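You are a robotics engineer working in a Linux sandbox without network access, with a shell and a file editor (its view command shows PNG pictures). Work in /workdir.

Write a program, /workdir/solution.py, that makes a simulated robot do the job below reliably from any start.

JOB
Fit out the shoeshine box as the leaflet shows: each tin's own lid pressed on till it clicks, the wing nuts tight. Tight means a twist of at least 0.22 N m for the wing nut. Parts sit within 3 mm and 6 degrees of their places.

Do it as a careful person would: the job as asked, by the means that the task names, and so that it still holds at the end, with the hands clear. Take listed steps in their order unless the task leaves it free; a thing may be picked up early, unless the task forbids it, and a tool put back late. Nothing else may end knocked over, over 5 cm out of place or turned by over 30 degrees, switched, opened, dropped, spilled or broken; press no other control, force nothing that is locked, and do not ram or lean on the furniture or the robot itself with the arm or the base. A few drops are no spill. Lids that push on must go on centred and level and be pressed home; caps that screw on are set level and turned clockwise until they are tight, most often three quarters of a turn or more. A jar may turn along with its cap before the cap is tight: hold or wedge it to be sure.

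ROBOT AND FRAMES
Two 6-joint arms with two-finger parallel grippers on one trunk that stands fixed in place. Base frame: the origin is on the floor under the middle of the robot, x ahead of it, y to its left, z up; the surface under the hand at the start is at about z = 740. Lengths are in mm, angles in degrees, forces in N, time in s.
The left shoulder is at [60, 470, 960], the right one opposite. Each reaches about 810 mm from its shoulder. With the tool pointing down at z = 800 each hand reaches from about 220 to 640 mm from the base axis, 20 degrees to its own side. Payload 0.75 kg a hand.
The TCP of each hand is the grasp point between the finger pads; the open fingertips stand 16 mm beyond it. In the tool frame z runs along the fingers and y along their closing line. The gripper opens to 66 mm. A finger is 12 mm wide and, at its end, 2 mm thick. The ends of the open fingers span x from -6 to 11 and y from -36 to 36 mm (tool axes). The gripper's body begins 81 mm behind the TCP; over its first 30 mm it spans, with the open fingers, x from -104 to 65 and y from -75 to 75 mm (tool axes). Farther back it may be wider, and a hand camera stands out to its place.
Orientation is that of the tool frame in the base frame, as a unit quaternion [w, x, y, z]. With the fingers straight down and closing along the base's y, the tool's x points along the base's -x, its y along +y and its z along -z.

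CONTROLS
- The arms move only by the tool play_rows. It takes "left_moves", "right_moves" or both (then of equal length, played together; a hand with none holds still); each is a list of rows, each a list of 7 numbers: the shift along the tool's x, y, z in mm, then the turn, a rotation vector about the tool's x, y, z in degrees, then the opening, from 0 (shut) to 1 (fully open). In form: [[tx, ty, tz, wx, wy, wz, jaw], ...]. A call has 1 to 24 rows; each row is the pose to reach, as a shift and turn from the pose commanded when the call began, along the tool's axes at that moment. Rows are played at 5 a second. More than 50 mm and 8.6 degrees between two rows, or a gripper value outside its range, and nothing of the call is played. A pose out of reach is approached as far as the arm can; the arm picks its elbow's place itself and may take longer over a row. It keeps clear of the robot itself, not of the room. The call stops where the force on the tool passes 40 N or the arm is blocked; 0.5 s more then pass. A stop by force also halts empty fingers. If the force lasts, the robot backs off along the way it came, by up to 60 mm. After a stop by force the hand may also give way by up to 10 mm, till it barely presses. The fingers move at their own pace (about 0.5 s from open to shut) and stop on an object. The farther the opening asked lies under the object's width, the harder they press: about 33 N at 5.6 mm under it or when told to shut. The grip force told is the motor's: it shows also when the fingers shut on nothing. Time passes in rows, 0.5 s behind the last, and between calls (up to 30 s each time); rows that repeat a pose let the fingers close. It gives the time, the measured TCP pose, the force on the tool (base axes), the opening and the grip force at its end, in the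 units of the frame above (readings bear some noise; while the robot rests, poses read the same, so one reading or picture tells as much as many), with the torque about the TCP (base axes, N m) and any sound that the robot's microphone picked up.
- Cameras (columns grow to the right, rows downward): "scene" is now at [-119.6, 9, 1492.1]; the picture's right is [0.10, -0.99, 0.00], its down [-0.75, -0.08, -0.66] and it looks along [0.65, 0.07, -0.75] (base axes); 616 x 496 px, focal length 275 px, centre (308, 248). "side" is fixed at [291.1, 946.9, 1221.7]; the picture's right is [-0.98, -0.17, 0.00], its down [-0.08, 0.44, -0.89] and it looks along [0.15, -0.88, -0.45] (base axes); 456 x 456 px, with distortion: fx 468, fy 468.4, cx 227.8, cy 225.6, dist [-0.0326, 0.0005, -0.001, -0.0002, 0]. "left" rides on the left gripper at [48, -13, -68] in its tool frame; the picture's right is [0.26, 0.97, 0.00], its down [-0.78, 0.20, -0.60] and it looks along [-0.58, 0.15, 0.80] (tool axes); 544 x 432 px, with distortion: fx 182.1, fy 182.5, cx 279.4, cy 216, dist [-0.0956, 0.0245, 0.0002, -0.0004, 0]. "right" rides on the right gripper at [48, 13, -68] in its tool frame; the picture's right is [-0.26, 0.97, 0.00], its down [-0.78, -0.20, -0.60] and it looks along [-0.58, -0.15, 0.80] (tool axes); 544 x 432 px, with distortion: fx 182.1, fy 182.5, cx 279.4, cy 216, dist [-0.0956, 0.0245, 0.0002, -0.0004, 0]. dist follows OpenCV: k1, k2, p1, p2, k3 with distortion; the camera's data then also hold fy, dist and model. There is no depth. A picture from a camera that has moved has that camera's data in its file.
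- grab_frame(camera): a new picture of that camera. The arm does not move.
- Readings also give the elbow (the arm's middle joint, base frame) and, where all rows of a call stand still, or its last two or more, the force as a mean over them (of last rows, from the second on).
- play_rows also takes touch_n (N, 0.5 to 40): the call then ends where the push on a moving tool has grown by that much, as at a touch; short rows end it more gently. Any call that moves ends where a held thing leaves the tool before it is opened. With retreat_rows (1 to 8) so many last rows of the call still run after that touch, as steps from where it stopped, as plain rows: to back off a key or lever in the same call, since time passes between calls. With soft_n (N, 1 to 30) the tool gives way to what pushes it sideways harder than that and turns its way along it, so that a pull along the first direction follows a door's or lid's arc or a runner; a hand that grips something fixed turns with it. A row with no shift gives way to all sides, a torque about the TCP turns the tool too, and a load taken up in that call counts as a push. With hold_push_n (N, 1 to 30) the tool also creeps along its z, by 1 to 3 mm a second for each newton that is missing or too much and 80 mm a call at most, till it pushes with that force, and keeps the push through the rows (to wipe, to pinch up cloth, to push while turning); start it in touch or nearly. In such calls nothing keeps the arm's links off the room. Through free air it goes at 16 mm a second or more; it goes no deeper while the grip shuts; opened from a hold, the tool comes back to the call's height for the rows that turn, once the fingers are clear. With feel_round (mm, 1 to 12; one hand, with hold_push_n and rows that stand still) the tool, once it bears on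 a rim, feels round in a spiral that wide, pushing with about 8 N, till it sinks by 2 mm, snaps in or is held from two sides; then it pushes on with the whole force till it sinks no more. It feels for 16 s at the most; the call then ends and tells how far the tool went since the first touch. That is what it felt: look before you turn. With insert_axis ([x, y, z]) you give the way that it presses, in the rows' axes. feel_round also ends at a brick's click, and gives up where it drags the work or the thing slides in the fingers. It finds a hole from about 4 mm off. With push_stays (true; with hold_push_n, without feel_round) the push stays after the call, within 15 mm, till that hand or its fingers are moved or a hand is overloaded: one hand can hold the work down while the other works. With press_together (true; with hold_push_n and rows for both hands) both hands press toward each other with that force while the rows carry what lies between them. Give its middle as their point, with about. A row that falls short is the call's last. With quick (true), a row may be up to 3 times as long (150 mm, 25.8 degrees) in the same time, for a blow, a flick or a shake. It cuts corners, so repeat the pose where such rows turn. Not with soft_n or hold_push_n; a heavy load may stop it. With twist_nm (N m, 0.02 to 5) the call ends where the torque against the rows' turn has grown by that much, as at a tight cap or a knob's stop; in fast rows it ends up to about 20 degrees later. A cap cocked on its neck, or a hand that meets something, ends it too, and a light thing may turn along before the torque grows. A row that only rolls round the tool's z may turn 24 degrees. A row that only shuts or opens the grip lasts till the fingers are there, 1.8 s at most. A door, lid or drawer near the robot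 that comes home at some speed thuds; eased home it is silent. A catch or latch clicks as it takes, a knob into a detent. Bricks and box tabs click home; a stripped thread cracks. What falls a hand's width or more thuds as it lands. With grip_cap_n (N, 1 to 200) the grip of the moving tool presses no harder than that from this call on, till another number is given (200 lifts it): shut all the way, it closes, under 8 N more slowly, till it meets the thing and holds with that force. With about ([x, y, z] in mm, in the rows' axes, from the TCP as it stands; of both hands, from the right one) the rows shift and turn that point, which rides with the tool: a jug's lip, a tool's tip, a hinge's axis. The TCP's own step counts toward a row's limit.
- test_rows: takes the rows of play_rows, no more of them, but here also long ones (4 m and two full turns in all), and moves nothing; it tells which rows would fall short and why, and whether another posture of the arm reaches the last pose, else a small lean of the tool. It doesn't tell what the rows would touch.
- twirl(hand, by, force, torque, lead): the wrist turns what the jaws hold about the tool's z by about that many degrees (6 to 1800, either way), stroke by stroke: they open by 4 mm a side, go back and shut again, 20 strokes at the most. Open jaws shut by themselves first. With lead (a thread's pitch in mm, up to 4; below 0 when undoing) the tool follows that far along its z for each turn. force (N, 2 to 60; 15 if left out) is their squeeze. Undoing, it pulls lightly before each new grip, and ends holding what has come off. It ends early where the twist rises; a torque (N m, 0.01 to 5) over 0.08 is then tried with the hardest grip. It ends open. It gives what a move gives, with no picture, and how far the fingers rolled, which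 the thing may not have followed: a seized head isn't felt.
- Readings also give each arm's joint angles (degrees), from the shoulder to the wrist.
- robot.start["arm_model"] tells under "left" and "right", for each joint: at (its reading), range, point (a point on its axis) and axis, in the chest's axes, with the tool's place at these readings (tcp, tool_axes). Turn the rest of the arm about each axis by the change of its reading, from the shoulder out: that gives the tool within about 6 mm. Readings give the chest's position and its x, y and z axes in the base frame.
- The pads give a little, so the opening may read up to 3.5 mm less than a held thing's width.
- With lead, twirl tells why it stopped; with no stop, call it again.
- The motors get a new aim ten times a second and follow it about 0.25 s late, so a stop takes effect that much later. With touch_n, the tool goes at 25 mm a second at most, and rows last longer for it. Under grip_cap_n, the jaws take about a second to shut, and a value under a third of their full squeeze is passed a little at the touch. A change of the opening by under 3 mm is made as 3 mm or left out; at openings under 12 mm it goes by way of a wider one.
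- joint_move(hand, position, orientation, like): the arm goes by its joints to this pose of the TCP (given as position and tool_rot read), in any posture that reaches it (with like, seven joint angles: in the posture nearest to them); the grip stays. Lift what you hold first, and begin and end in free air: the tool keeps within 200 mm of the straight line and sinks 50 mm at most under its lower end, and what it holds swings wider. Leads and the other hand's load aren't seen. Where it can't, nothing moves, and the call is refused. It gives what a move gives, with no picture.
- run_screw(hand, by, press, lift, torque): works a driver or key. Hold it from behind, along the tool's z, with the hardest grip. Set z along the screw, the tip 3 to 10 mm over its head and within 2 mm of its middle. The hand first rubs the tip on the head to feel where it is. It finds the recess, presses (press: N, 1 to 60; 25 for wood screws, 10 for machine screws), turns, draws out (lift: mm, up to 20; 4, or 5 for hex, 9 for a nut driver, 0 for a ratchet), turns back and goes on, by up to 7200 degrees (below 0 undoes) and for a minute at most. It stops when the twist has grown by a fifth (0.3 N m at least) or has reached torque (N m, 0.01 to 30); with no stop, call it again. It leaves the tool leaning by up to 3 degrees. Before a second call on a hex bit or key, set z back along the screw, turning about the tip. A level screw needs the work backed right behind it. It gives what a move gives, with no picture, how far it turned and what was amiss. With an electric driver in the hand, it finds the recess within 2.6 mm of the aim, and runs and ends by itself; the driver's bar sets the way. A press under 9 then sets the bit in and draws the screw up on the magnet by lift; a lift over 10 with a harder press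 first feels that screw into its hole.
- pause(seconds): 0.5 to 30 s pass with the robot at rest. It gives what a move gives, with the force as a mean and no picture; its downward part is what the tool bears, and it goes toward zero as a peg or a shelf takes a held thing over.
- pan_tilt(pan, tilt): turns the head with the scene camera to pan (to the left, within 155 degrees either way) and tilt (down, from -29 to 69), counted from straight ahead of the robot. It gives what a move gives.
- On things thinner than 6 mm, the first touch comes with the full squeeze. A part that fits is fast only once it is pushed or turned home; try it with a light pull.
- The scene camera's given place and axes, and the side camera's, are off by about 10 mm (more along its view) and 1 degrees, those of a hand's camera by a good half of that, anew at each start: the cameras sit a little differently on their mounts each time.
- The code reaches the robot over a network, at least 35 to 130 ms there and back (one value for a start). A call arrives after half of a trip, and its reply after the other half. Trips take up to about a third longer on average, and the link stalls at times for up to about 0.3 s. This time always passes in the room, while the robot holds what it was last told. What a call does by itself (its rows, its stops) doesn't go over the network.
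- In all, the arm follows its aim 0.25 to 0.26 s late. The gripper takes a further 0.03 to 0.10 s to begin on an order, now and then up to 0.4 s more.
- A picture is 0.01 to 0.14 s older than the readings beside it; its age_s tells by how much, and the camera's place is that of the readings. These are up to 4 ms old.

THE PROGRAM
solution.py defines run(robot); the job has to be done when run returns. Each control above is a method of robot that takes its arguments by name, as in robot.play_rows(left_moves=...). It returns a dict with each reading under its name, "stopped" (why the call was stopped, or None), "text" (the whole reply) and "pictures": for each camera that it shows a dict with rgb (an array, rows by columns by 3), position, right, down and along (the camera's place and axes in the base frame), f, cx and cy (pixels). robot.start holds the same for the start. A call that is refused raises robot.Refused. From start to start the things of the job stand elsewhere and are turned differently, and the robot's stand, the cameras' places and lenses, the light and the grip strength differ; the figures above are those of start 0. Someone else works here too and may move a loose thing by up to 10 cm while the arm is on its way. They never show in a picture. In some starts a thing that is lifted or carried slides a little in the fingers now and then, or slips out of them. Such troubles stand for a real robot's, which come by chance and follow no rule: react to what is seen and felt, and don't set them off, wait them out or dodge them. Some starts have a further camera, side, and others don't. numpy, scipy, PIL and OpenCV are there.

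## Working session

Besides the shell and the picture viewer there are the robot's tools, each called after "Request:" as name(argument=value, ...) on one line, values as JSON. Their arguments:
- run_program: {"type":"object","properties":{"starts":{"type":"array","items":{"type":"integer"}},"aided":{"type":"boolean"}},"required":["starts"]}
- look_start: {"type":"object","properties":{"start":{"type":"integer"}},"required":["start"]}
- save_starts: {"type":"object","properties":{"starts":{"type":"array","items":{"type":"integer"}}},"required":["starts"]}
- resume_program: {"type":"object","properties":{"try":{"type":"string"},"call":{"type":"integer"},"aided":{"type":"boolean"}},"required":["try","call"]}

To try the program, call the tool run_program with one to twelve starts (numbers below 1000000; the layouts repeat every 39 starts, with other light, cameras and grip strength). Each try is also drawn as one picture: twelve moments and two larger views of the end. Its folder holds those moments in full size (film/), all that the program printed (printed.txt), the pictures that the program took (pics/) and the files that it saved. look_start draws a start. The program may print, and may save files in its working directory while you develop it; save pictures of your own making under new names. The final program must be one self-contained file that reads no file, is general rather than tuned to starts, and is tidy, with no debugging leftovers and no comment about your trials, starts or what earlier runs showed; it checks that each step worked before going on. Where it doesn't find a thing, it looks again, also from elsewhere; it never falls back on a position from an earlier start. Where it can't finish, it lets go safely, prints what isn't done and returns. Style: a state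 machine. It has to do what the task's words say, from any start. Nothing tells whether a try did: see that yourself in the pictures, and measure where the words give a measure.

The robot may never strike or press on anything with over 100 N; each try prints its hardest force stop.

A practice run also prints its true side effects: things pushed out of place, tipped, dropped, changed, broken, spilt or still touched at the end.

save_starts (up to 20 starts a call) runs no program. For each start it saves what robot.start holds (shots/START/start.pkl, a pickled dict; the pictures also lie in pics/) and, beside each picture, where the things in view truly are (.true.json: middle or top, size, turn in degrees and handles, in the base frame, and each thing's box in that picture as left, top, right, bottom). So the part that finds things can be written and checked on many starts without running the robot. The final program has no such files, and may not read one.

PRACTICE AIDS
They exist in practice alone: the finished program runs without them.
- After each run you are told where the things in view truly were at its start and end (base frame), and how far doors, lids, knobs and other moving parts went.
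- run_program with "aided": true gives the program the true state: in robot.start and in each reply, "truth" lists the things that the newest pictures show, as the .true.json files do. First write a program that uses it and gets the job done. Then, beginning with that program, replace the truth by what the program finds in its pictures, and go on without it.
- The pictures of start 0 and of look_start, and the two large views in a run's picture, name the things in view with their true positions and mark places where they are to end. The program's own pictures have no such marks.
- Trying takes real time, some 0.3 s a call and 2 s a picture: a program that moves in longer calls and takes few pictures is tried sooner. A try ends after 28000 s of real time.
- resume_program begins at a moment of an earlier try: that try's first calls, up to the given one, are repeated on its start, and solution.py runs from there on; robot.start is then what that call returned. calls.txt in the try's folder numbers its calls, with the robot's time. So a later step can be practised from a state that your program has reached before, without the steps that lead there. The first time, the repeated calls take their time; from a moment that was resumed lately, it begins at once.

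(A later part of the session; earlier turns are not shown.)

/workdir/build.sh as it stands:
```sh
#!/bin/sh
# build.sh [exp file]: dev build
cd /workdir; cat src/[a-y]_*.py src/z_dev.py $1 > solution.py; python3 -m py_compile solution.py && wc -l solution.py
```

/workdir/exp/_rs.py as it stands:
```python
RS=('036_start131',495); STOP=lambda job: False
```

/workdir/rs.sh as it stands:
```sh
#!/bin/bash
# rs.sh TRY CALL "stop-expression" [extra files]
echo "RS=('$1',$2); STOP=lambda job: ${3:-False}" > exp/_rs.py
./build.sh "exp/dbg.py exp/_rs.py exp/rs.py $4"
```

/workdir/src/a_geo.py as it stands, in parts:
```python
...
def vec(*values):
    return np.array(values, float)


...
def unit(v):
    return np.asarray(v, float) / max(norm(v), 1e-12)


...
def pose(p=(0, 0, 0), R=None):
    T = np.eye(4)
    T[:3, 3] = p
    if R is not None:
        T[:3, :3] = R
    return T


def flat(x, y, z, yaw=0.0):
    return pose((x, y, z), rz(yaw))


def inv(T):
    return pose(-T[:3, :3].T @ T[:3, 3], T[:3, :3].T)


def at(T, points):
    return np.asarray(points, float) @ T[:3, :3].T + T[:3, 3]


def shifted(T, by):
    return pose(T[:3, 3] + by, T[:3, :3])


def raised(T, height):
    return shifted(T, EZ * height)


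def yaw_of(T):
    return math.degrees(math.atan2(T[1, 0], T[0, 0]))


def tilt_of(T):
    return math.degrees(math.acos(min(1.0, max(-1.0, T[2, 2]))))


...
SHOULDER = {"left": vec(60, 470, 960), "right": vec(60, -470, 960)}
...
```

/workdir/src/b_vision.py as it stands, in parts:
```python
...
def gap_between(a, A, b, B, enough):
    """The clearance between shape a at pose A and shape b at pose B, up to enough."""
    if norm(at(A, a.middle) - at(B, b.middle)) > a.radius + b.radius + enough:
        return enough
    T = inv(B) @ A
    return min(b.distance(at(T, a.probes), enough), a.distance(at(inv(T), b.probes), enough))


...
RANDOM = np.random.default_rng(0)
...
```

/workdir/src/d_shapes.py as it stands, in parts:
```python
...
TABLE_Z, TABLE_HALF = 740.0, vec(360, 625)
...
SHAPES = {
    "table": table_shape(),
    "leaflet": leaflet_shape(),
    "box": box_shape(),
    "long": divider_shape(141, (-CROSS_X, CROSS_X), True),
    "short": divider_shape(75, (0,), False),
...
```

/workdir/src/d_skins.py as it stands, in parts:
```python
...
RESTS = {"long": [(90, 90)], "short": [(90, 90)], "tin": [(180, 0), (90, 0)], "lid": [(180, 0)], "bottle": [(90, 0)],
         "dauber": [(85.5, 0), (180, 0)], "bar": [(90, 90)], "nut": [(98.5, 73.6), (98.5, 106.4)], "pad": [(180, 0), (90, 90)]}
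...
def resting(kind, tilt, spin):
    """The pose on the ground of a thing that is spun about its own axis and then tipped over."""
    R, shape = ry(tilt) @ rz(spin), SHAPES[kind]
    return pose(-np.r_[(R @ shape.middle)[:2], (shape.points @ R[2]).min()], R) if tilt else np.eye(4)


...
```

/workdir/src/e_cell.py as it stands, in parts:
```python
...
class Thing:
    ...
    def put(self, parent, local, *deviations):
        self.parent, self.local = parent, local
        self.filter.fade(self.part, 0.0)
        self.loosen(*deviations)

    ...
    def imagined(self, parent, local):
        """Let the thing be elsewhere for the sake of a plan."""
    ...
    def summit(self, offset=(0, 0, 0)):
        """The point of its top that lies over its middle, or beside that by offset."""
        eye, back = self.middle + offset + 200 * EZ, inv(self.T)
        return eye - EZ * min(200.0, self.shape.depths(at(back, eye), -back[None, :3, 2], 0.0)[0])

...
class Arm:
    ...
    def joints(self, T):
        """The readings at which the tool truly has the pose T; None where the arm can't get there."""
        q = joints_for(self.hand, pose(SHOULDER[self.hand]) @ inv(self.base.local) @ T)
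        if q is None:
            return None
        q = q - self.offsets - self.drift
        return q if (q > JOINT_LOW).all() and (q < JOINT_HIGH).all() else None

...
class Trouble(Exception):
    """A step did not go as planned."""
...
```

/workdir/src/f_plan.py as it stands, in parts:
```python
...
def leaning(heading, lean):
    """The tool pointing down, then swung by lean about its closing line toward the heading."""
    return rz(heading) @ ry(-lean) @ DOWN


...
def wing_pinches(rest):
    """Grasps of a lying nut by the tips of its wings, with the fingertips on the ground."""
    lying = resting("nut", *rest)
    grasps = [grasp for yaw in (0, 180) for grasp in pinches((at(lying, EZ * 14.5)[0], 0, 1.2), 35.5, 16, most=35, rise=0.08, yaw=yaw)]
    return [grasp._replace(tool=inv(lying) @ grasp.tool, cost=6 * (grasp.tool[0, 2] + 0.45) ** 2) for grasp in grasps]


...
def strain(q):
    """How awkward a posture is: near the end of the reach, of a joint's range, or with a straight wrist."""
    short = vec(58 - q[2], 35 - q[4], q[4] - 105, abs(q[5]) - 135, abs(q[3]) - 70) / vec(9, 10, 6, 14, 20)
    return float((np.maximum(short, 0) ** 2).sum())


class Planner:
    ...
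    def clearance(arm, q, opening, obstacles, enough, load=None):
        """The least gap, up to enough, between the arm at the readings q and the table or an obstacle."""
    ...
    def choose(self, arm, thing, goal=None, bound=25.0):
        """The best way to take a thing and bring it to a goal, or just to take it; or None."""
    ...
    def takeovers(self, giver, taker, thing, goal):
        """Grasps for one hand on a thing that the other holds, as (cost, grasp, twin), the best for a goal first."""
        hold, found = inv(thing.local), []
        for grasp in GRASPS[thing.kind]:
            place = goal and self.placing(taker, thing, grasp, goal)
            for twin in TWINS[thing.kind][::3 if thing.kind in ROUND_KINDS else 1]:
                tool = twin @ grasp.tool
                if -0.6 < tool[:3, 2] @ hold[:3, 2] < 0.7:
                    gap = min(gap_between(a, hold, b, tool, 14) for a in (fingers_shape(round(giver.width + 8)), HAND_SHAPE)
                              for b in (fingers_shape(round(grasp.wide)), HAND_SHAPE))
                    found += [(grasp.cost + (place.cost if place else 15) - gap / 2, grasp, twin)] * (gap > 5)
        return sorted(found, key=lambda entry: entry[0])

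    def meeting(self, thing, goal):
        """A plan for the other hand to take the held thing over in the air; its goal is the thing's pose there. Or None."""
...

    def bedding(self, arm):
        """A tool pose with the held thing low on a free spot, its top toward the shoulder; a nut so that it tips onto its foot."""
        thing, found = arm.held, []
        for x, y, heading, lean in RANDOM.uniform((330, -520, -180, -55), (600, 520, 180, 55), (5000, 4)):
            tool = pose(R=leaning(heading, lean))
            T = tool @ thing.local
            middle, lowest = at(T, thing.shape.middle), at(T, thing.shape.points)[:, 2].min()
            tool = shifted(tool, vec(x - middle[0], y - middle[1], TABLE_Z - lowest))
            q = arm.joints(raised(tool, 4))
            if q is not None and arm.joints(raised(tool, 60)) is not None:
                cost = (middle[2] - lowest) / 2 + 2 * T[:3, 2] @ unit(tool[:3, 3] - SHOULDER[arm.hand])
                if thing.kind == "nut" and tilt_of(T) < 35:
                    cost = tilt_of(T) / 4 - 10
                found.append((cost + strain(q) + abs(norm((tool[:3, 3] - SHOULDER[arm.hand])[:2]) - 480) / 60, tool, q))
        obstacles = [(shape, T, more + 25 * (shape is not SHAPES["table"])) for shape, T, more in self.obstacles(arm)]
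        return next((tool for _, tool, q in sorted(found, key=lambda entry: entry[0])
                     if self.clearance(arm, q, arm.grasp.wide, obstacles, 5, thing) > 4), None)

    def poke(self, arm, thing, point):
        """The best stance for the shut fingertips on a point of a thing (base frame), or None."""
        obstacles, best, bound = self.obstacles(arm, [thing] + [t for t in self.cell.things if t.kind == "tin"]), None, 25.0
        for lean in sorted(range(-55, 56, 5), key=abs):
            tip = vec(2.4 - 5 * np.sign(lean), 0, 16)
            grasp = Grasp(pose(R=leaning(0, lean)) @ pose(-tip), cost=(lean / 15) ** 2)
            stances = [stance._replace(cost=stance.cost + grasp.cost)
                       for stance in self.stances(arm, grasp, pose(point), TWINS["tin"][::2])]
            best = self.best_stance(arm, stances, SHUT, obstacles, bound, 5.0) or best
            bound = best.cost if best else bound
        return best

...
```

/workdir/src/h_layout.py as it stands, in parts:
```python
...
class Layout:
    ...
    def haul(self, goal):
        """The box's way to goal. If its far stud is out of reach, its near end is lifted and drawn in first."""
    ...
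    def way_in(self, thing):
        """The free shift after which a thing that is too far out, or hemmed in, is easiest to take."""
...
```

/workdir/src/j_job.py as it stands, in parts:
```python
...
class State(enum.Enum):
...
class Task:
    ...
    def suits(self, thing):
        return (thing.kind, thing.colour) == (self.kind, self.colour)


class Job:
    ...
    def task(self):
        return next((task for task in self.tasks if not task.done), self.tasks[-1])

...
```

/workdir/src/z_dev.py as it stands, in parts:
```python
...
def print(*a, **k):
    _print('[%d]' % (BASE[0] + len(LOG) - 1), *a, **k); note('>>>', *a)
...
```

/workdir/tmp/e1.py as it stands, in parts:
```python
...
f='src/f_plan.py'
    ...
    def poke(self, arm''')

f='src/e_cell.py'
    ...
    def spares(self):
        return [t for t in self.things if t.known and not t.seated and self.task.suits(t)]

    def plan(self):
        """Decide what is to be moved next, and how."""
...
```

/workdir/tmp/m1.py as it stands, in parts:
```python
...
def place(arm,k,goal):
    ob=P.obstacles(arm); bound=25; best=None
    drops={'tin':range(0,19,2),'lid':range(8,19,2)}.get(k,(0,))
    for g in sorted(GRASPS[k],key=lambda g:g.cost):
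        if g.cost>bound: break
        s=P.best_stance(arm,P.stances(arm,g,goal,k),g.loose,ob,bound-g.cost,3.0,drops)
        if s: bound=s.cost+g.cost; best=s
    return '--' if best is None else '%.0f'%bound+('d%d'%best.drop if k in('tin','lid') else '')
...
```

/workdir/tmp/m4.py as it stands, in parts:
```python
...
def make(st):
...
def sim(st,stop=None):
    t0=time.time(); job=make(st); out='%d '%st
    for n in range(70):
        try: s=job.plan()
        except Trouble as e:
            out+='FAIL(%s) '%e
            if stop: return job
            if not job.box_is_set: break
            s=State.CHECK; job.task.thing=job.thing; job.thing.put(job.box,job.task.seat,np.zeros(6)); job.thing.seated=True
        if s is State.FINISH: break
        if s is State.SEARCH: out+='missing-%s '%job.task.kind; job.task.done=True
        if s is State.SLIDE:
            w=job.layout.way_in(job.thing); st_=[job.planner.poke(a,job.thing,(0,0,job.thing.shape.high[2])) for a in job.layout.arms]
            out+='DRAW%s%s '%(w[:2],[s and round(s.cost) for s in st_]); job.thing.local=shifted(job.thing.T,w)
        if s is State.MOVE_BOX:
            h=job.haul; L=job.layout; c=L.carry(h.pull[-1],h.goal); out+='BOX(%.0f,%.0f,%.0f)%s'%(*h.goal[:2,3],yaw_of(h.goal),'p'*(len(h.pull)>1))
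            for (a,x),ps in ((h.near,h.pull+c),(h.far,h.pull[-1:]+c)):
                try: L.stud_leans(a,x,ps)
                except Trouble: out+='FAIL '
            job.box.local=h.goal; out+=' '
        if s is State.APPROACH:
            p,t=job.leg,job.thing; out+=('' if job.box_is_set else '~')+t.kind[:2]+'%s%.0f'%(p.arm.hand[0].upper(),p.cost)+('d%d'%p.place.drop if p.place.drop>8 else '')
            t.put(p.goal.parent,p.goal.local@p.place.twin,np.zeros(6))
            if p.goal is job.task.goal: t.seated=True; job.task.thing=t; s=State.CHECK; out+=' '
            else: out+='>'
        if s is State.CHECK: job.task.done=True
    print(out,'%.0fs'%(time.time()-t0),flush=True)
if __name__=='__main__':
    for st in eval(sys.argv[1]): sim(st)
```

```bash
cd /workdir && sed -i 's/job.planner.poke(a,job.thing,(0,0,job.thing.shape.high\[2\]))/job.planner.poke(a,job.thing,job.thing.summit())/' tmp/m4.py && cat tmp/fake.py && cat > tmp/m5.py <<'E'
from m4 import *
import copy
Z=np.zeros(6)
def settle(job,t):
    """drop it to the nearest rest"""
    T=t.T; tilt=tilt_of(T); m=t.middle
    if t.kind=='nut' and tilt<35: t.put(None,flat(*m[:2],740,yaw_of(T)),Z); return
    rest=min(RESTS[t.kind],key=lambda r:abs(r[0]-tilt)); h=math.degrees(math.atan2(T[1,2],T[0,2])) if rest[0]<170 else yaw_of(T)
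    t.put(None,flat(*m[:2],740,h)@resting(t.kind,*rest),Z)
def step_(job,out):
    s=job.plan(); t=job.thing
    if s is State.SLIDE:
        w=job.layout.way_in(t); st_=[job.planner.poke(a,t,t.summit()) for a in job.layout.arms]
        out.append('DRAW%s'%([s and round(s.cost) for s in st_])); t.local=shifted(t.T,w)
    if s is State.MOVE_BOX: job.box.local=job.haul.goal
    if s is State.APPROACH:
        p=job.leg; job.tries,job.handed=0,False; out.append(t.kind[:2]+'%s%.0f/%.0f'%(p.arm.hand[0].upper(),p.cost,180-tilt_of(p.grasp.tool)))
        p.arm.grasp=p.grasp; p.arm.width=p.grasp.width; t.put(p.arm,inv(p.grasp.tool),Z)
        s=State.PLAN if p.goal is None else State.INSERT if p.goal.parent else State.SET_DOWN
    if s in(State.INSERT,State.SET_DOWN):
        p=job.leg; t.put(p.goal.parent,p.goal.local@p.place.twin,Z); p.arm.width=66
        if p.goal is job.task.goal: t.seated=True; job.task.thing=t; job.task.done=True; out.append('IN%.0f'%p.cost); return True
        out.append('>')
    if s is State.HAND_OVER:
        job.handed=True; t0=time.time(); p=job.planner.meeting(t,job.task.goal if job.task.suits(t) else None)
        if p:
            out.append('HO%.0f/%.0f(%.0fs)'%(p.cost,180-tilt_of(p.grasp.tool),time.time()-t0)); t.parent.width=66; p.arm.grasp=p.grasp; p.arm.width=p.grasp.width; t.put(p.arm,inv(p.grasp.tool),Z)
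        else: out.append('noHO')
    if s is State.LAY_DOWN:
        a=t.parent; T=job.planner.bedding(a); a.width=66
        if T is None: out.append('noBED'); raise Trouble('bed')
        t.put(None,T@t.local,Z); out.append('LAY%.0f'%tilt_of(t.T)); settle(job,t)
    if s is State.FINISH: raise Trouble('finish')
    if s is State.SEARCH: job.task.done=True
def trial(st,kind,rest,n,rng):
    job=make(st)
    while not (job.box_is_set and job.task.kind==kind): step_(job,[])
    base=[(t,t.parent,t.local,t.seated) for t in job.cell.things]; task=job.task
    for k in range(n):
        for t,p,l,s in base: t.parent,t.local,t.seated=p,l,s
        task.done,task.thing,task.troubles=False,None,0; job.thing=None
        for a in job.layout.arms: a.width=66
        t=job.spares()[0]; o=t.T[:3,3]
        for _ in range(500):
            xy=o[:2]+rng.normal(0,35,2); T=flat(*xy,740,rng.uniform(0,360))@resting(kind,*rest)
            if all(gap_between(t.shape,T,u.shape,u.T,3)>2 for u in job.cell.things if u.known and u is not t) and abs(xy[1])<590 and xy[0]>290: break
        t.put(None,T,Z); out=[]; t0=time.time()
        for u in job.spares():
            if u is not t: u.seated=True
        try:
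            for _ in range(12):
                if step_(job,out): break
            else: out.append('FAIL-loop')
        except Trouble as e: out.append('FAIL(%s)'%e)
        print(st,kind,rest,'(%.0f %.0f)'%tuple(xy),' '.join(out),'%.0fs'%(time.time()-t0),flush=True)
if __name__=='__main__':
    rng=np.random.default_rng(int(sys.argv[3]) if len(sys.argv)>3 else 0)
    for kind in sys.argv[1].split(','):
        for rest in RESTS[kind]:
            for st in eval(sys.argv[2]): trial(st,kind,rest,2,rng)
E
(timeout 550 ./py tmp/m5.py bottle,dauber,nut "[5,17]" > tmp/o1.txt 2>&1 &) ; timeout 550 ./py tmp/m5.py long,short,tin,lid,bar,pad "[5]" > tmp/o2.txt 2>&1; cat tmp/o1.txt tmp/o2.txt
```

```text
from dev import *
from lay import truth,tpose,kind_of
class FakeRobot:
    def __init__(s,st): s.start=pickle.load(open(f'/workdir/shots/{st}/start.pkl','rb'))
def park(cell):
    for a in cell.arms.values(): a.locate(pose((250,-SIDE[a.hand]*520,1080),DOWN))
SL=[('long',flat(0,0,12)),('short',flat(-47,0,12,90)),('short',flat(47,0,12,90))]+[('tin',flat(x,-39,6)) for x in (-95,0,95)]+[('lid',flat(x,-39,19)) for x in (-95,0,95)]+\
 [('bottle',flat(-95,39,6)),('dauber',flat(-21,39,6)),('dauber',flat(21,39,6)),('bottle',flat(95,39,6)),('bar',flat(0,0,GABLE_Z)),('nut',flat(-148,0,GABLE_Z+16)),('nut',flat(148,0,GABLE_Z+16)),('pad',flat(0,0,GABLE_Z+4))]
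5 bottle (90, 0) (400 437) boL4/45 IN4 1s
5 bottle (90, 0) (400 423) boL6/45 IN6 1s
17 bottle (90, 0) (713 305) boL3/40 IN3 1s
17 bottle (90, 0) (623 250) boL0/95 HO8/0(0s) > boR0/0 > boL0/0 IN0 2s
5 dauber (85.5, 0) (559 351) daL3/65 > daL0/10 IN0 1s
5 dauber (85.5, 0) (593 292) daL0/90 HO1/45(1s) IN1 6s
17 dauber (85.5, 0) (607 -354) daR0/90 HO-6/15(1s) IN0 1s
17 dauber (85.5, 0) (594 -349) daR0/90 HO-7/10(1s) IN0 5s
5 dauber (180, 0) (522 310) daL0/180 HO-1/55(0s) IN1 2s
5 dauber (180, 0) (597 271) daL0/170 HO-1/45(0s) IN1 1s
17 dauber (180, 0) (622 -330) daR0/170 HO-3/45(1s) IN0 2s
17 dauber (180, 0) (564 -306) daR0/180 HO-1/55(1s) IN0 2s
5 nut (98.5, 73.6) (312 -249) nuR3/68 LAY90 nuR3/68 LAY18 nuR1/20 > nuL1/0 IN1 4s
5 nut (98.5, 73.6) (323 -229) nuR5/68 LAY32 nuR0/5 > nuL1/0 IN1 2s
17 nut (98.5, 73.6) (292 -132) nuR3/64 LAY16 nuR0/0 > nuL1/0 IN1 3s
17 nut (98.5, 73.6) (294 -176) nuR5/94 LAY95 nuR4/88 LAY99 nuR4/84 LAY98 nuR4/84 LAY97 nuR3/64 LAY19 nuR0/0 > nuL1/0 IN1 6s
5 long (90, 90) (436 -126) loR6/90 HO-7/5(0s) IN0 1s
5 long (90, 90) (427 -197) loR8/90 HO-7/5(0s) IN0 1s
5 short (90, 90) (417 -166) DRAW[None, None] shR6/90 HO-7/0(0s) IN0 4s
5 short (90, 90) (383 -211) shR6/90 HO-7/0(0s) IN0 1s
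5 tin (180, 0) (705 387) tiL2/155 HO11/35(0s) > tiR0/5 > tiL6/15 IN6 19s
5 tin (180, 0) (610 405) tiL0/180 noHO LAY179 tiL0/180 noHO LAY179 tiL0/180 noHO LAY178 tiL0/180 noHO LAY180 FAIL-loop 5s
5 tin (90, 0) (597 349) tiL14/35 IN14 4s
5 tin (90, 0) (581 402) tiL12/30 IN12 6s
5 lid (180, 0) (357 568) liL0/175 noHO LAY180 liL0/180 noHO LAY180 liL0/180 noHO LAY179 liL0/180 noHO LAY180 FAIL-loop 5s
5 lid (180, 0) (302 541) liL0/170 noHO LAY179 liL0/180 noHO LAY179 liL0/180 noHO LAY180 liL0/180 noHO LAY178 FAIL-loop 5s
5 bar (90, 90) (308 135) baL0/90 HO-2/45(0s) IN1 1s
5 bar (90, 90) (318 57) baL0/90 HO-2/45(0s) IN1 1s
5 pad (180, 0) (471 -465) paR0/180 noHO LAY179 paR0/180 noHO LAY178 paR0/180 noHO LAY180 paR0/180 noHO LAY180 FAIL-loop 23s
5 pad (180, 0) (476 -467) paR0/180 noHO LAY180 paR0/180 noHO LAY178 paR0/180 noHO LAY179 paR0/180 noHO LAY178 FAIL-loop 22s
5 pad (90, 90) (501 -480) paR0/90 HO-5/5(5s) IN0 6s
5 pad (90, 90) (517 -427) paR0/90 HO-6/5(5s) IN0 5s
```

```bash
cd /workdir && cat > tmp/e1.py <<'E'
from tmp.ed import *
f='src/f_plan.py'
cut(f,'''    def bedding(self, arm):''','''    def poke(self, arm''','''    def bedding(self, arm):
        """A tool pose that lays the held thing on a free spot, handy to take again; a nut so that it tips onto its foot."""
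        thing, found = arm.held, []
        for x, y, heading, lean in RANDOM.uniform((300, -550, -180, -55), (650, 550, 180, 55), (8000, 4)):
            tool = pose(R=leaning(heading, lean))
            T = tool @ thing.local
            middle, lowest = at(T, thing.shape.middle), at(T, thing.shape.points)[:, 2].min()
            tool = shifted(tool, vec(x - middle[0], y - middle[1], TABLE_Z - lowest))
            q = arm.joints(raised(tool, 4))
            if q is not None and arm.joints(raised(tool, 60)) is not None:
                cost = (middle[2] - lowest) / 2 + 2 * T[:3, 2] @ unit(tool[:3, 3] - SHOULDER[arm.hand])
                found.append((strain(q) + (tilt_of(T) / 4 - 20 if thing.kind == "nut" and tilt_of(T) < 33 else cost), tool, q))
        obstacles = [(shape, T, more + 20 * (shape is not SHAPES["table"])) for shape, T, more in self.obstacles(arm)]
        free = (entry for entry in sorted(found, key=lambda entry: entry[0]) if self.clearance(arm, entry[2], arm.grasp.wide, obstacles, 5, thing) > 4)

        def effort(entry):
            with thing.imagined(None, entry[1] @ thing.local):
                plan = self.choose(arm, thing) if thing.fallen else None
                return entry[0] + (plan.cost if plan else 20 * thing.fallen)
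        return min(itertools.islice(free, 10), key=effort, default=(0, None))[1]

''')
sub(f,'''cost=6 * (grasp.tool[0, 2] + 0.45) ** 2)''','''cost=9 * (grasp.tool[0, 2] + 0.55) ** 2 + 2 * (grasp.tool[0, 0] < 0))''')
sub(f,'''if -0.6 < tool[:3, 2] @ hold[:3, 2] < 0.7:''','''if -0.97 < tool[:3, 2] @ hold[:3, 2] < 0.7:''')
E
./py tmp/e1.py; (timeout 550 ./py tmp/m5.py nut "[5,17,22,30]" > tmp/o1.txt 2>&1 &) ; timeout 550 ./py tmp/m5.py tin,lid,pad "[5,17]" > tmp/o2.txt 2>&1; cat tmp/o1.txt tmp/o2.txt
```

```text
5 nut (98.5, 73.6) (292 -212) nuR5/64 LAY10 nuR0/10 > nuL1/0 IN1 3s
5 nut (98.5, 73.6) (291 -226) nuR4/64 LAY19 nuR0/10 > nuL1/0 IN1 4s
17 nut (98.5, 73.6) (318 -163) nuR6/68 LAY23 nuR0/0 > nuL1/0 IN1 2s
17 nut (98.5, 73.6) (320 -219) nuR6/94 LAY92 nuR5/78 LAY32 nuR1/10 > nuL1/0 IN1 4s
22 nut (98.5, 73.6) (292 -117) nuR4/74 LAY28 nuR0/0 > nuL1/0 IN1 2s
22 nut (98.5, 73.6) (312 -164) nuR4/64 LAY17 nuR0/5 > nuL1/0 IN1 3s
30 nut (98.5, 73.6) (384 -228) nuR3/64 LAY16 nuR0/0 > nuL2/0 IN2 4s
30 nut (98.5, 73.6) (326 -204) nuR6/94 LAY95 nuR4/74 LAY31 nuR0/5 > nuL2/0 IN2 4s
5 nut (98.5, 106.4) (312 -249) nuR5/68 LAY14 nuR0/10 > nuL1/0 IN1 3s
5 nut (98.5, 106.4) (323 -229) nuR5/68 LAY25 nuR0/10 > nuL1/0 IN1 3s
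17 nut (98.5, 106.4) (292 -132) nuR4/64 LAY17 nuR1/0 > nuL1/0 IN1 3s
17 nut (98.5, 106.4) (294 -176) nuR6/94 LAY94 nuR6/94 LAY94 nuR5/78 LAY32 nuR0/0 > nuL1/0 IN1 5s
22 nut (98.5, 106.4) (315 -135) nuR5/88 LAY91 nuR5/78 LAY32 nuR0/0 > nuL1/0 IN1 4s
22 nut (98.5, 106.4) (296 -71) nuR4/74 LAY28 nuR1/0 > nuL1/0 IN1 3s
30 nut (98.5, 106.4) (352 -242) nuR7/88 LAY93 nuR3/64 LAY17 nuR0/10 > nuL2/0 IN2 4s
30 nut (98.5, 106.4) (348 -268) nuR3/64 LAY19 nuR0/5 > nuL2/0 IN2 4s
5 tin (180, 0) (605 366) tiL0/180 HO10/15(0s) > tiR0/5 > tiL6/15 IN6 19s
5 tin (180, 0) (605 352) tiL0/180 HO10/15(0s) > tiR0/5 > tiL6/15 IN6 19s
17 tin (180, 0) (634 375) tiL0/170 HO10/10(0s) > tiR0/0 > tiL6/15 IN6 19s
17 tin (180, 0) (544 320) tiL0/180 HO10/15(0s) > tiR0/0 > tiL6/15 IN6 19s
5 tin (90, 0) (575 352) tiL0/90 HO10/0(0s) > tiR0/5 > tiL6/15 IN6 27s
5 tin (90, 0) (615 407) tiL0/90 HO8/0(0s) > tiR0/5 > tiL6/15 IN6 19s
17 tin (90, 0) (636 319) tiL0/95 HO8/0(0s) > tiR0/0 > tiL6/15 IN6 27s
17 tin (90, 0) (620 345) tiL0/95 HO8/0(0s) > tiR0/0 > tiL6/15 IN6 18s
5 lid (180, 0) (338 560) liL0/175 HO10/15(0s) > liR0/5 > liL1/20 IN1 12s
5 lid (180, 0) (296 547) liL0/170 HO10/10(0s) > liR0/5 > liL1/20 IN1 12s
17 lid (180, 0) (447 271) liL1/165 HO9/5(0s) > liR0/0 > liL1/20 IN1 13s
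17 lid (180, 0) (442 342) liL0/180 HO10/15(0s) > liR0/0 > liL1/20 IN1 12s
5 pad (180, 0) (476 -442) paR0/180 HO-4/20(5s) IN0 5s
5 pad (180, 0) (542 -483) paR0/180 HO-3/15(5s) IN0 5s
17 pad (180, 0) (322 -469) paR0/175 HO-4/20(5s) IN0 5s
17 pad (180, 0) (373 -450) paR0/180 HO-4/20(5s) IN0 5s
5 pad (90, 90) (495 -409) paR0/90 HO-6/5(5s) IN0 5s
5 pad (90, 90) (588 -435) paR0/90 HO-5/10(5s) IN0 6s
17 pad (90, 90) (324 -466) paR0/90 HO-5/5(5s) IN0 5s
17 pad (90, 90) (359 -408) paR0/90 HO-5/5(5s) IN0 5s
```

```bash
cd /workdir && cat exp/rs.py; ls runs | tail -15; for r in 038_start134 038_start137 038_start141; do echo $r; grep "==\|>>>" runs/$r/trace.txt | head -24 | cut -c1-170; done
```

```text
def main(robot):
    job=upgrade(restore(robot,*RS)); JOB[0]=job
    while job.state is not State.DONE and not STOP(job): job.state=job.advance()
036_start130
036_start131
037_start131
038_start132
038_start133
038_start134
038_start135
038_start136
038_start137
038_start138
038_start139
038_start140
038_start141
038_start142
038_start143
038_start134
== [0-21] t33 cpu48 SURVEY -> PLAN 
== [21-21] t33 cpu1 PLAN -> APPROACH black lid at (426.6 176.3 740.0) -> (395.0 315.0 740.0) left cost 0.0 lean 0 drop 0
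== [21-23] t68 cpu0 APPROACH -> PICK 
== [23-30] t75 cpu0 PICK -> SET_DOWN 
== [30-39] t84 cpu0 SET_DOWN -> LOOK_OVER (394.5 314.5 740.0) true [387.0, 320.0, 745.0] yaw 124.0 tilt 0
== [39-41] t88 cpu0 LOOK_OVER -> PLAN 
== [41-41] t88 cpu1 PLAN -> APPROACH neutral tin at (405.5 20.7 740.0) -> (485.0 300.0 740.0) left cost 0.1 lean 5 drop 0
== [41-44] t95 cpu0 APPROACH -> PICK 
== [44-52] t103 cpu0 PICK -> SET_DOWN 
== [52-61] t116 cpu1 SET_DOWN -> LOOK_OVER (485.5 298.9 740.0) true [480.0, 304.0, 751.0] yaw 19.0 tilt 0
== [61-63] t120 cpu0 LOOK_OVER -> PLAN 
== [63-63] t120 cpu1 PLAN -> APPROACH wing nut at (374.5 -55.1 740.0) -> (440.0 -465.0 740.0) right cost 0.0 lean 0 drop 0
== [63-66] t127 cpu0 APPROACH -> PICK 
== [66-73] t134 cpu0 PICK -> SET_DOWN 
== [73-82] t146 cpu0 SET_DOWN -> LOOK_OVER (442.5 -464.2 740.0) 
== [82-84] t149 cpu0 LOOK_OVER -> PLAN 
== [84-84] t149 cpu1 PLAN -> MOVE_BOX (596.6 39.5) -83 -> (460.0 70.0) -95 pull 1
== [84-105] t180 cpu1 MOVE_BOX -> LOOK_OVER (459.8 68.9) -95.0 true [455.0, 74.0, 815.0] yaw -95.0 tilt 0
== [105-108] t190 cpu0 LOOK_OVER -> PLAN 
== [108-108] t190 cpu1 PLAN -> PLAN 
== [108-108] t190 cpu0 PLAN -> APPROACH long divider at (437.4 -163.8 746.0) -> box right cost 4.0 lean 35 drop 0
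== [108-110] t196 cpu0 APPROACH -> PICK 
== [110-117] t204 cpu0 PICK -> INSERT 
== [117-134] t230 cpu1 INSERT -> VERIFY 
038_start137
== [0-21] t32 cpu41 SURVEY -> PLAN 
== [21-21] t32 cpu1 PLAN -> APPROACH footrest bar at (352.5 46.5 740.0) -> (320.0 -375.0 740.0) right cost 0.6 lean 15 drop 0
== [21-24] t69 cpu0 APPROACH -> PICK 
== [24-32] t76 cpu0 PICK -> SET_DOWN 
== [32-43] t95 cpu1 SET_DOWN -> LOOK_OVER (321.9 -373.8 740.0) true [325.0, -370.0, 748.0] yaw 90.0 tilt 0
== [43-45] t99 cpu0 LOOK_OVER -> PLAN 
== [45-45] t99 cpu1 PLAN -> MOVE_BOX (565.4 116.1) -171 -> (420.0 50.0) -75 pull 1
== [45-69] t138 cpu2 MOVE_BOX -> LOOK_OVER (420.3 49.6) -75.7 true [423.0, 53.0, 815.0] yaw -76.0 tilt 0
== [69-72] t146 cpu0 LOOK_OVER -> PLAN 
== [72-72] t146 cpu1 PLAN -> PLAN 
== [72-72] t146 cpu0 PLAN -> APPROACH long divider at (463.5 -197.2 746.0) -> box right cost 3.2 lean 35 drop 0
== [72-74] t152 cpu0 APPROACH -> PICK 
== [74-82] t160 cpu0 PICK -> INSERT 
== [82-102] t189 cpu2 INSERT -> VERIFY 
== [102-103] t189 cpu0 VERIFY -> CHECK (0.8 0.1 0.2) true in box (-1.0 0.2 12.0) tilt 0
== [103-103] t189 cpu0 CHECK -> LOOK_OVER 
== [103-106] t197 cpu0 LOOK_OVER -> PLAN 
== [106-106] t197 cpu0 PLAN -> APPROACH short divider at (460.3 -239.0 746.0) -> box right cost 4.5 lean 35 drop 0
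== [106-109] t205 cpu0 APPROACH -> PICK 
== [109-115] t210 cpu0 PICK -> INSERT 
>>> INSERT: the short divider does not go in
== [115-145] t256 cpu1 INSERT -> RECOVER 
== [145-146] t258 cpu0 RECOVER -> LOOK_OVER 
== [146-149] t266 cpu0 LOOK_OVER -> PLAN 
038_start141
== [0-21] t32 cpu53 SURVEY -> PLAN 
== [21-21] t32 cpu1 PLAN -> APPROACH footrest bar at (371.5 -19.6 740.0) -> (620.0 510.0 740.0) left cost 0.2 lean 10 drop 0
== [21-24] t68 cpu0 APPROACH -> PICK 
== [24-34] t77 cpu0 PICK -> SET_DOWN 
== [34-44] t92 cpu0 SET_DOWN -> LOOK_OVER (622.7 508.5 740.0) true [629.0, 509.0, 748.0] yaw -30.0 tilt 0
== [44-46] t96 cpu0 LOOK_OVER -> PLAN 
== [46-46] t96 cpu1 PLAN -> MOVE_BOX (563.6 -11.7) 74 -> (420.0 10.0) 95 pull 1
== [46-64] t124 cpu3 MOVE_BOX -> LOOK_OVER (420.2 10.1) 94.6 true [426.0, 13.0, 815.0] yaw 95.0 tilt 0
== [64-67] t134 cpu0 LOOK_OVER -> PLAN 
== [67-67] t134 cpu1 PLAN -> APPROACH neutral tin at (333.7 215.9 740.0) -> (335.0 255.0 740.0) left cost 0.0 lean 0 drop 0
>>> APPROACH: the neutral tin is not where it was
== [67-69] t138 cpu1 APPROACH -> RECOVER 
== [69-71] t141 cpu0 RECOVER -> LOOK_OVER 
== [71-73] t145 cpu0 LOOK_OVER -> PLAN 
== [73-73] t145 cpu1 PLAN -> PLAN 
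== [73-73] t145 cpu0 PLAN -> APPROACH long divider at (526.2 -228.5 746.0) -> box right cost 0.9 lean 20 drop 0
== [73-75] t150 cpu0 APPROACH -> PICK 
== [75-81] t156 cpu0 PICK -> INSERT 
== [81-98] t181 cpu1 INSERT -> VERIFY 
== [98-99] t181 cpu0 VERIFY -> CHECK (0.3 0.1 0.1) true in box (0.0 0.0 12.0) tilt 0
== [99-99] t181 cpu0 CHECK -> LOOK_OVER 
== [99-102] t187 cpu0 LOOK_OVER -> PLAN 
== [102-102] t187 cpu0 PLAN -> APPROACH short divider at (527.4 -270.6 746.0) -> box right cost 5.9 lean 25 drop 0
== [102-105] t196 cpu0 APPROACH -> PICK 
```

```bash
cd /workdir && ./rs.sh 038_start137 115 "job.tasks[2].done or job.task.troubles>3"
```

```text
3239 solution.py
```

Request:
resume_program(try="038_start137", call=115, aided=true)

```text
start 137: the program ran to its end; ended at 339 s after 75 calls; force stops 0; side effects: none; picture: runs/039_start137/film.png
truly, at the start (base frame, mm): shoeshine box middle [568.0, 119.0, 815.0], turned -171.0 degrees; long divider middle [466.0, -193.0, 764.0], turned -5.0 degrees; short divider middle [463.0, -235.0, 764.0], turned -5.0 degrees; short divider middle [459.0, -277.0, 764.0], turned -5.0 degrees; small black polish tin middle [571.0, 443.0, 751.0], turned 30.0 degrees; small brown polish tin middle [458.0, 423.0, 751.0], turned 51.0 degrees; small neutral polish tin middle [590.0, 342.0, 751.0], turned -156.0 degrees; blue-capped bottle middle [420.0, 558.0, 784.0], turned -96.0 degrees; red-capped bottle middle [688.0, 289.0, 784.0], turned -65.0 degrees; round dauber middle [697.0, -87.0, 782.0], turned 129.0 degrees; round dauber middle [730.0, -404.0, 782.0], turned 48.0 degrees; footrest bar middle [355.0, 50.0, 748.0], turned -90.0 degrees; rubber-topped foot pad middle [579.0, -454.0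, 756.0], turned 116.0 degrees; black tin lid middle [324.0, 527.0, 745.0], turned 166.0 degrees; brown tin lid middle [463.0, 300.0, 745.0], turned -83.0 degrees; neutral tin lid middle [351.0, 421.0, 745.0], turned -68.0 degrees
truly, at the end (base frame, mm): shoeshine box middle [421.0, 52.0, 815.0], turned -76.0 degrees; long divider middle [421.0, 51.0, 770.0], turned 104.0 degrees; short divider middle [410.0, 97.0, 770.0], turned 14.0 degrees; short divider middle [432.0, 5.0, 770.0], turned -166.0 degrees; small black polish tin middle [571.0, 443.0, 751.0], turned 30.0 degrees; small brown polish tin middle [458.0, 423.0, 751.0], turned 51.0 degrees; small neutral polish tin middle [590.0, 342.0, 751.0], turned -156.0 degrees; blue-capped bottle middle [420.0, 558.0, 784.0], turned -96.0 degrees; red-capped bottle middle [688.0, 289.0, 784.0], turned -65.0 degrees; round dauber middle [697.0, -87.0, 782.0], turned 129.0 degrees; round dauber middle [730.0, -404.0, 782.0], turned 48.0 degrees; footrest bar middle [325.0, -370.0, 748.0], turned 90.0 degrees; rubber-topped foot pad middle [579.0, -454.0, 756.0], turned 116.0 degrees; black tin lid middle [324.0, 527.0, 745.0], turned 166.0 degrees; brown tin lid middle [463.0, 300.0, 745.0], turned -83.0 degrees; neutral tin lid middle [351.0, 421.0, 745.0], turned -68.0 degrees
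[190] calls 76 real 189 cpu 12
```

```bash
cd /workdir && cut -c1-190 runs/$(ls runs | tail -1)/trace.txt
```

```text
[117]   look r box 0.77/572 short 0.77/51 d (0.4 0.2 0.3 -0.1 -0.6 -0.2) seat (-0.8 2.1 58.3) tilt 0.4 w2.7
[119]   look r box 0.77/554 short 0.77/51 d (0.5 0.1 0.2 0.0 -1.1 0.2) seat (1.9 -3.6 45.3) tilt 1.0 w2.7
[122]   look r box 0.77/545 short 0.86/51 d (0.7 0.1 -0.1 0.2 -1.3 0.3) seat (-1.4 -0.7 36.7) tilt 1.6 w2.7
[123]   look l box 0.73/416 short 0.82/64 d (-0.0 -0.3 -3.5 0.0 -0.9 -0.1) seat (-1.2 -0.4 33.1) tilt 2.5 w65.9
[129]   look r box 0.77/550 short 0.81/51 d (0.0 0.1 0.0 0.2 -0.1 0.1) seat (-0.1 0.6 38.7) tilt 0.1 w2.7
[130]   look l box 0.74/411 short 0.77/65 d (0.0 -0.2 0.1 -0.1 0.0 -0.2) seat (0.0 0.8 38.7) tilt 0.2 w65.9
[133]   look r box 0.77/511 short 0.83/48 d (-0.0 0.0 -0.0 0.0 -0.0 0.2) seat (1.0 0.0 25.9) tilt 0.2 w2.7
[134]   look l box 0.74/394 short 0.85/58 d (-0.3 -0.1 0.2 -0.0 0.1 -0.0) seat (1.4 0.2 26.1) tilt 0.2 w65.9
[138]   look r box 0.77/483 short 0.82/44 d (-0.0 0.1 -0.2 -0.0 -0.2 -0.1) seat (0.2 -0.2 11.3) tilt 0.5 w2.7
[139]   look l box 0.74/384 short 0.83/48 d (-0.2 0.0 0.0 0.1 0.2 -0.1) seat (0.1 -0.3 11.3) tilt 0.6 w65.9
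[141]   look r box 0.77/451 short 0.79/42 d (0.1 0.2 -0.1 0.2 -0.1 0.0) seat (0.9 0.4 0.6) tilt 0.7 w2.7
[142]   look l box 0.74/375 short 0.89/45 d (0.1 -0.1 -0.0 -0.2 0.1 0.1) seat (0.7 0.5 0.6) tilt 0.9 w65.9
== [115-146] t262 cpu5 INSERT -> VERIFY 
[147]   look r box 0.76/547 d (0.0 -0.1 0.0 0.0 -0.0 -0.1)  w17.8
[147]   verify short 1.02 1.07 d (0.6 0.5 0.1 -0.0 -0.0 -0.1)
== [146-147] t262 cpu1 VERIFY -> CHECK (0.8 0.1 0.0) true in box (-47.3 0.5 12.0) tilt 0
== [147-147] t262 cpu0 CHECK -> LOOK_OVER 
== [147-150] t272 cpu0 LOOK_OVER -> PLAN 
== [150-150] t272 cpu0 PLAN -> APPROACH short divider at (457.3 -281.0 746.0) -> box right cost 0.5 lean 15 drop 0
[152]   look r bar 0.93/89 short 0.78/77W d (-1.1 -3.1 0.0 -0.0 -0.0 0.5)  w17.8
== [150-152] t276 cpu0 APPROACH -> PICK 
[154]   look r short 0.83/52 d (-0.1 -0.0 0.0 -0.0 -0.0 0.1)  w17.8
[159]   look r short 0.85/44 d (0.1 -0.2 0.2 0.3 -0.1 1.0)  w2.7
== [152-159] t283 cpu0 PICK -> INSERT 
[162]   look r box 0.78/547 short 0.90/44 d (0.1 -0.1 0.2 -0.1 -0.2 0.1) seat (-3.3 -0.5 60.5) tilt 0.3 w2.7
[164]   look r box 0.79/508 short 0.91/44 d (0.1 -0.0 0.2 -0.1 -0.1 0.0) seat (1.4 2.7 49.4) tilt 0.7 w2.7
[167]   look r box 0.79/481 short 0.89/44 d (0.2 0.1 0.3 -0.0 -0.1 -0.1) seat (0.3 -1.5 36.7) tilt 0.4 w2.7
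[168]   look l box 0.72/350 short 0.79/60 d (-0.6 -0.1 -0.7 0.1 0.7 -0.1) seat (0.8 -1.4 35.9) tilt 0.6 w65.9
[172]   look r box 0.78/477 short 0.86/44 d (0.1 0.0 0.0 0.1 -0.1 0.0) seat (-0.7 -0.1 36.7) tilt 0.3 w2.7
[173]   look l box 0.76/347 short 0.81/60 d (0.0 -0.0 0.1 0.1 0.1 -0.0) seat (-0.6 -0.0 36.8) tilt 0.2 w65.9
[176]   look r box 0.77/438 short 0.88/41 d (0.3 0.1 0.1 -0.0 -0.1 0.0) seat (-0.9 -0.9 20.5) tilt 0.5 w2.7
[177]   look l box 0.73/334 short 0.77/52 d (0.5 -0.1 -0.5 0.0 -1.1 -0.1) seat (-0.8 -0.7 19.9) tilt 1.6 w65.9
[181]   look r box 0.76/411 short 0.86/38 d (0.0 0.1 0.1 -0.2 0.1 -0.1) seat (-1.5 -0.9 9.8) tilt 1.5 w2.7
[182]   look l box 0.73/346 short 0.87/46 d (-0.1 0.1 0.4 0.2 0.1 -0.1) seat (-1.0 -0.6 10.2) tilt 1.4 w65.9
[184]   look r box 0.74/364 short 0.88/38 d (-0.1 0.0 0.1 -0.2 0.3 -0.0) seat (-2.1 -0.8 -0.0) tilt 1.2 w2.7
[185]   look l box 0.74/346 short 0.89/43 d (-0.3 -0.0 0.3 -0.0 1.0 -0.1) seat (-1.6 -0.5 0.2) tilt 0.3 w65.9
== [159-189] t339 cpu5 INSERT -> VERIFY 
[190]   look r box 0.78/508 d (-0.1 -0.0 0.0 0.0 -0.0 -0.0)  w17.8
[190]   verify short 1.06 1.07 d (-0.6 -0.4 0.1 -0.0 0.0 0.0)
== [189-190] t339 cpu0 VERIFY -> CHECK (0.7 0.1 0.0) true in box (48.3 -0.7 12.0) tilt 0
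== [190-190] t339 cpu0 CHECK -> LOOK_OVER 
>>> calls 76 real 189 cpu 12
```

```bash
cd /workdir; ls runs | tail -3; for r in 038_start135 ; do echo $r; grep "==\|>>>" runs/$r/trace.txt | awk -F'[][-]' '{print}' | grep -A12 "\[67[0-9]-" | head -24 | cut -c1-170; done; ls runs/038_start135/ck_06[6-9]* runs/038_start143/ck_03[0-2]* runs/035_start121/ck_03[5-7]* runs/035_start121/ck_04[5-7]*; cat solution.py | tail -5
```

```text
038_start142
038_start143
039_start137
038_start135
== [679-681] t1026 cpu0 LOOK_OVER -> PLAN 
== [681-681] t1026 cpu0 PLAN -> APPROACH wing nut at (426.2 405.9 740.0) -> box left cost 1.8 lean 0 drop 0
== [681-683] t1030 cpu0 APPROACH -> PICK 
>>> PICK: the left hand has no proper hold
== [683-688] t1037 cpu0 PICK -> RECOVER 
== [688-688] t1037 cpu0 RECOVER -> LOOK_OVER 
== [688-690] t1040 cpu1 LOOK_OVER -> PLAN 
== [690-690] t1040 cpu0 PLAN -> APPROACH wing nut at (443.7 393.7 740.0) -> box left cost 1.8 lean 0 drop 0
== [690-693] t1047 cpu1 APPROACH -> PLAN 
== [693-693] t1047 cpu6 PLAN -> APPROACH wing nut at (296.3 -72.5 740.0) -> (560.0 330.0 740.0) left cost 0.3 lean 10 drop 0
== [693-696] t1061 cpu0 APPROACH -> PICK 
== [696-702] t1066 cpu0 PICK -> SET_DOWN 
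== [702-712] t1081 cpu0 SET_DOWN -> LOOK_OVER (560.6 330.3 740.0) 
runs/035_start121/ck_0354.pkl
runs/035_start121/ck_0357.pkl
runs/035_start121/ck_0367.pkl
runs/035_start121/ck_0371.pkl
runs/035_start121/ck_0452.pkl
runs/035_start121/ck_0462.pkl
runs/035_start121/ck_0463.pkl
runs/035_start121/ck_0467.pkl
runs/038_start135/ck_0660.pkl
runs/038_start135/ck_0681.pkl
runs/038_start135/ck_0688.pkl
runs/038_start135/ck_0690.pkl
runs/038_start135/ck_0693.pkl
runs/038_start143/ck_0315.pkl
runs/038_start143/ck_0321.pkl
runs/038_start143/ck_0323.pkl
    if _s.name!='DONE': _wrap(_s.name.lower())
RS=('038_start137',115); STOP=lambda job: job.tasks[2].done or job.task.troubles>3
def main(robot):
    job=upgrade(restore(robot,*RS)); JOB[0]=job
    while job.state is not State.DONE and not STOP(job): job.state=job.advance()
```

```bash
cd /workdir && ./rs.sh 038_start135 688 "job.state.name=='SCREW' or job.task.troubles>4"
```

```text
3239 solution.py
```

Request:
resume_program(try="038_start135", call=688, aided=true)

```text
start 135: the program ran to its end; ended at 1121 s after 48 calls; force stops 2, the hardest at 44 N; side effects: none; picture: runs/040_start135/film.png
truly, at the start (base frame, mm): shoeshine box middle [561.0, -81.0, 815.0], turned -5.0 degrees; long divider middle [462.0, -233.0, 764.0], turned 3.0 degrees; short divider middle [464.0, -275.0, 764.0], turned 3.0 degrees; short divider middle [466.0, -316.0, 764.0], turned 3.0 degrees; small black polish tin middle [587.0, 291.0, 751.0], turned 80.0 degrees; small brown polish tin middle [584.0, 463.0, 751.0], turned 63.0 degrees; small neutral polish tin middle [454.0, 200.0, 751.0], turned 21.0 degrees; blue-capped bottle middle [505.0, 72.0, 784.0], turned -32.0 degrees; red-capped bottle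 middle [654.0, 181.0, 784.0], turned -20.0 degrees; round dauber middle [706.0, -378.0, 782.0], turned 83.0 degrees; round dauber middle [715.0, -463.0, 782.0], turned 54.0 degrees; footrest bar middle [355.0, 0.0, 748.0], turned -90.0 degrees; rubber-topped foot pad middle [395.0, -461.0, 754.0], turned 165.0 degrees; black tin lid middle [479.0, 317.0, 745.0], turned -40.0 degrees; brown tin lid middle [353.0, 245.0, 745.0], turned -65.0 degrees; neutral tin lid middle [614.0, 79.0, 745.0], turned -8.0 degrees
truly, at the end (base frame, mm): shoeshine box middle [417.0, 15.0, 815.0], turned -85.0 degrees; long divider middle [417.0, 15.0, 770.0], turned 95.0 degrees; short divider middle [413.0, 62.0, 770.0], turned -175.0 degrees; short divider middle [421.0, -32.0, 770.0], turned -175.0 degrees; small black polish tin middle [371.0, 106.0, 756.0], turned -141.0 degrees; small brown polish tin middle [378.0, 13.0, 756.0], turned 33.0 degrees; small neutral polish tin middle [387.0, -84.0, 756.0], turned -54.0 degrees; blue-capped bottle middle [448.0, 113.0, 789.0], turned -52.0 degrees; red-capped bottle middle [465.0, -77.0, 789.0], turned -18.0 degrees; round dauber middle [454.0, 39.0, 787.0], turned 132.0 degrees; round dauber middle [457.0, -3.0, 787.0], turned 63.0 degrees; footrest bar middle [417.0, 15.0, 870.0], turned -85.0 degrees; rubber-topped foot pad middle [395.0, -461.0, 754.0], turned 165.0 degrees; black tin lid middle [371.0, 106.0, 764.0], turned -50.0 degrees; brown tin lid middle [378.0, 13.0, 764.0], turned 173.0 degrees; neutral tin lid middle [387.0, -84.0, 764.0], turned -3.0 degrees
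[701] PICK: the left hand has no proper hold
[711] PICK: the left hand has no proper hold
[717] APPROACH: the wing nut is not where it was
[736] PICK: the left hand has no proper hold
[736] calls 49 real 59 cpu 12
```

```bash
cd /workdir && cut -c1-190 runs/$(ls runs | tail -1)/trace.txt
```

```text
== [688-688] t1037 cpu0 RECOVER -> LOOK_OVER 
== [688-690] t1040 cpu0 LOOK_OVER -> PLAN missing ['wing nut']
== [690-690] t1040 cpu0 PLAN -> TRACE 
[693]   look l box 0.93/10 bar - d (-0.0 -0.0 0.0 0.0 -0.0 -0.0)  w66.0
[693]   locate wing nut 2 merit 1.31 (444.6 394.8 747.5) tilt 99 yaw -35 (3, 3, 0.7, 2, 2, 5) cpu 3 true []
== [690-693] t1044 cpu3 TRACE -> LOOK_OVER 
== [693-695] t1050 cpu0 LOOK_OVER -> PLAN 
== [695-695] t1050 cpu1 PLAN -> APPROACH wing nut at (436.8 400.2 749.2) -> None left cost 7.9 lean 64 drop None
[697]   look l nut 0.87/43 d (0.0 -0.1 0.1 -0.3 -0.1 0.2)  w52.0
== [695-697] t1056 cpu0 APPROACH -> PICK 
[699]   look l nut 0.83/47 d (0.0 -0.0 -0.0 -0.1 -0.0 0.1)  w52.0
>>> PICK: the left hand has no proper hold
== [697-701] t1060 cpu0 PICK -> RECOVER 
== [701-703] t1063 cpu0 RECOVER -> LOOK_OVER 
== [703-705] t1067 cpu0 LOOK_OVER -> PLAN 
== [705-705] t1067 cpu1 PLAN -> APPROACH wing nut at (436.9 400.2 749.1) -> None left cost 8.4 lean 64 drop None
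[707]   look l nut 0.85/43W d (4.9 0.1 -7.1 -4.9 20.2 -3.2)  w51.8
== [705-707] t1072 cpu0 APPROACH -> PICK 
[709]   look l nut 0.82/49 d (-0.1 -0.1 -0.1 0.0 0.1 0.0)  w51.8
>>> PICK: the left hand has no proper hold
== [707-711] t1076 cpu0 PICK -> RECOVER 
== [711-713] t1079 cpu0 RECOVER -> LOOK_OVER 
== [713-715] t1083 cpu0 LOOK_OVER -> PLAN 
== [715-715] t1083 cpu1 PLAN -> APPROACH wing nut at (433.5 408.1 749.1) -> None left cost 8.4 lean 64 drop None
[717]   look l nut 0.23/46W d (0.0 0.0 0.0 0.0 0.0 0.0)  w51.8
[717]   refind [('wing nut', '(421.1 409.3)')]
>>> APPROACH: the wing nut is not where it was
== [715-717] t1087 cpu1 APPROACH -> RECOVER 
== [717-717] t1087 cpu0 RECOVER -> LOOK_OVER 
== [717-719] t1092 cpu0 LOOK_OVER -> PLAN missing ['wing nut']
== [719-719] t1092 cpu0 PLAN -> TRACE 
[722]   look l box 0.97/33 bar - d (-0.0 0.0 -0.0 -0.0 0.0 -0.0)  w65.8
[722]   locate wing nut 2 merit 1.37 (423.2 410.9 747.4) tilt 98 yaw 52 (3, 3, 0.7, 2, 2, 5) cpu 3 true []
== [719-722] t1097 cpu3 TRACE -> LOOK_OVER 
== [722-724] t1105 cpu0 LOOK_OVER -> PLAN 
== [724-724] t1105 cpu1 PLAN -> APPROACH wing nut at (417.3 403.5 748.9) -> None left cost 6.5 lean 64 drop None
[727]   look l nut 0.76/64 d (-0.0 0.0 0.1 0.2 -0.2 -0.6)  w51.8
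== [724-727] t1113 cpu0 APPROACH -> PICK 
[729]   look l nut 0.82/63 d (0.1 0.1 0.2 -0.1 0.1 0.0)  w51.8
[736]    !! play_rows stopped in row 2 (left hand): the force on the tool passed its limit at 44 N (the readings are from after the stop); the commanded pose is now the measured one ['stoppe
>>> PICK: the left hand has no proper hold
== [727-736] t1120 cpu0 PICK -> RECOVER 
>>> calls 49 real 59 cpu 12
```

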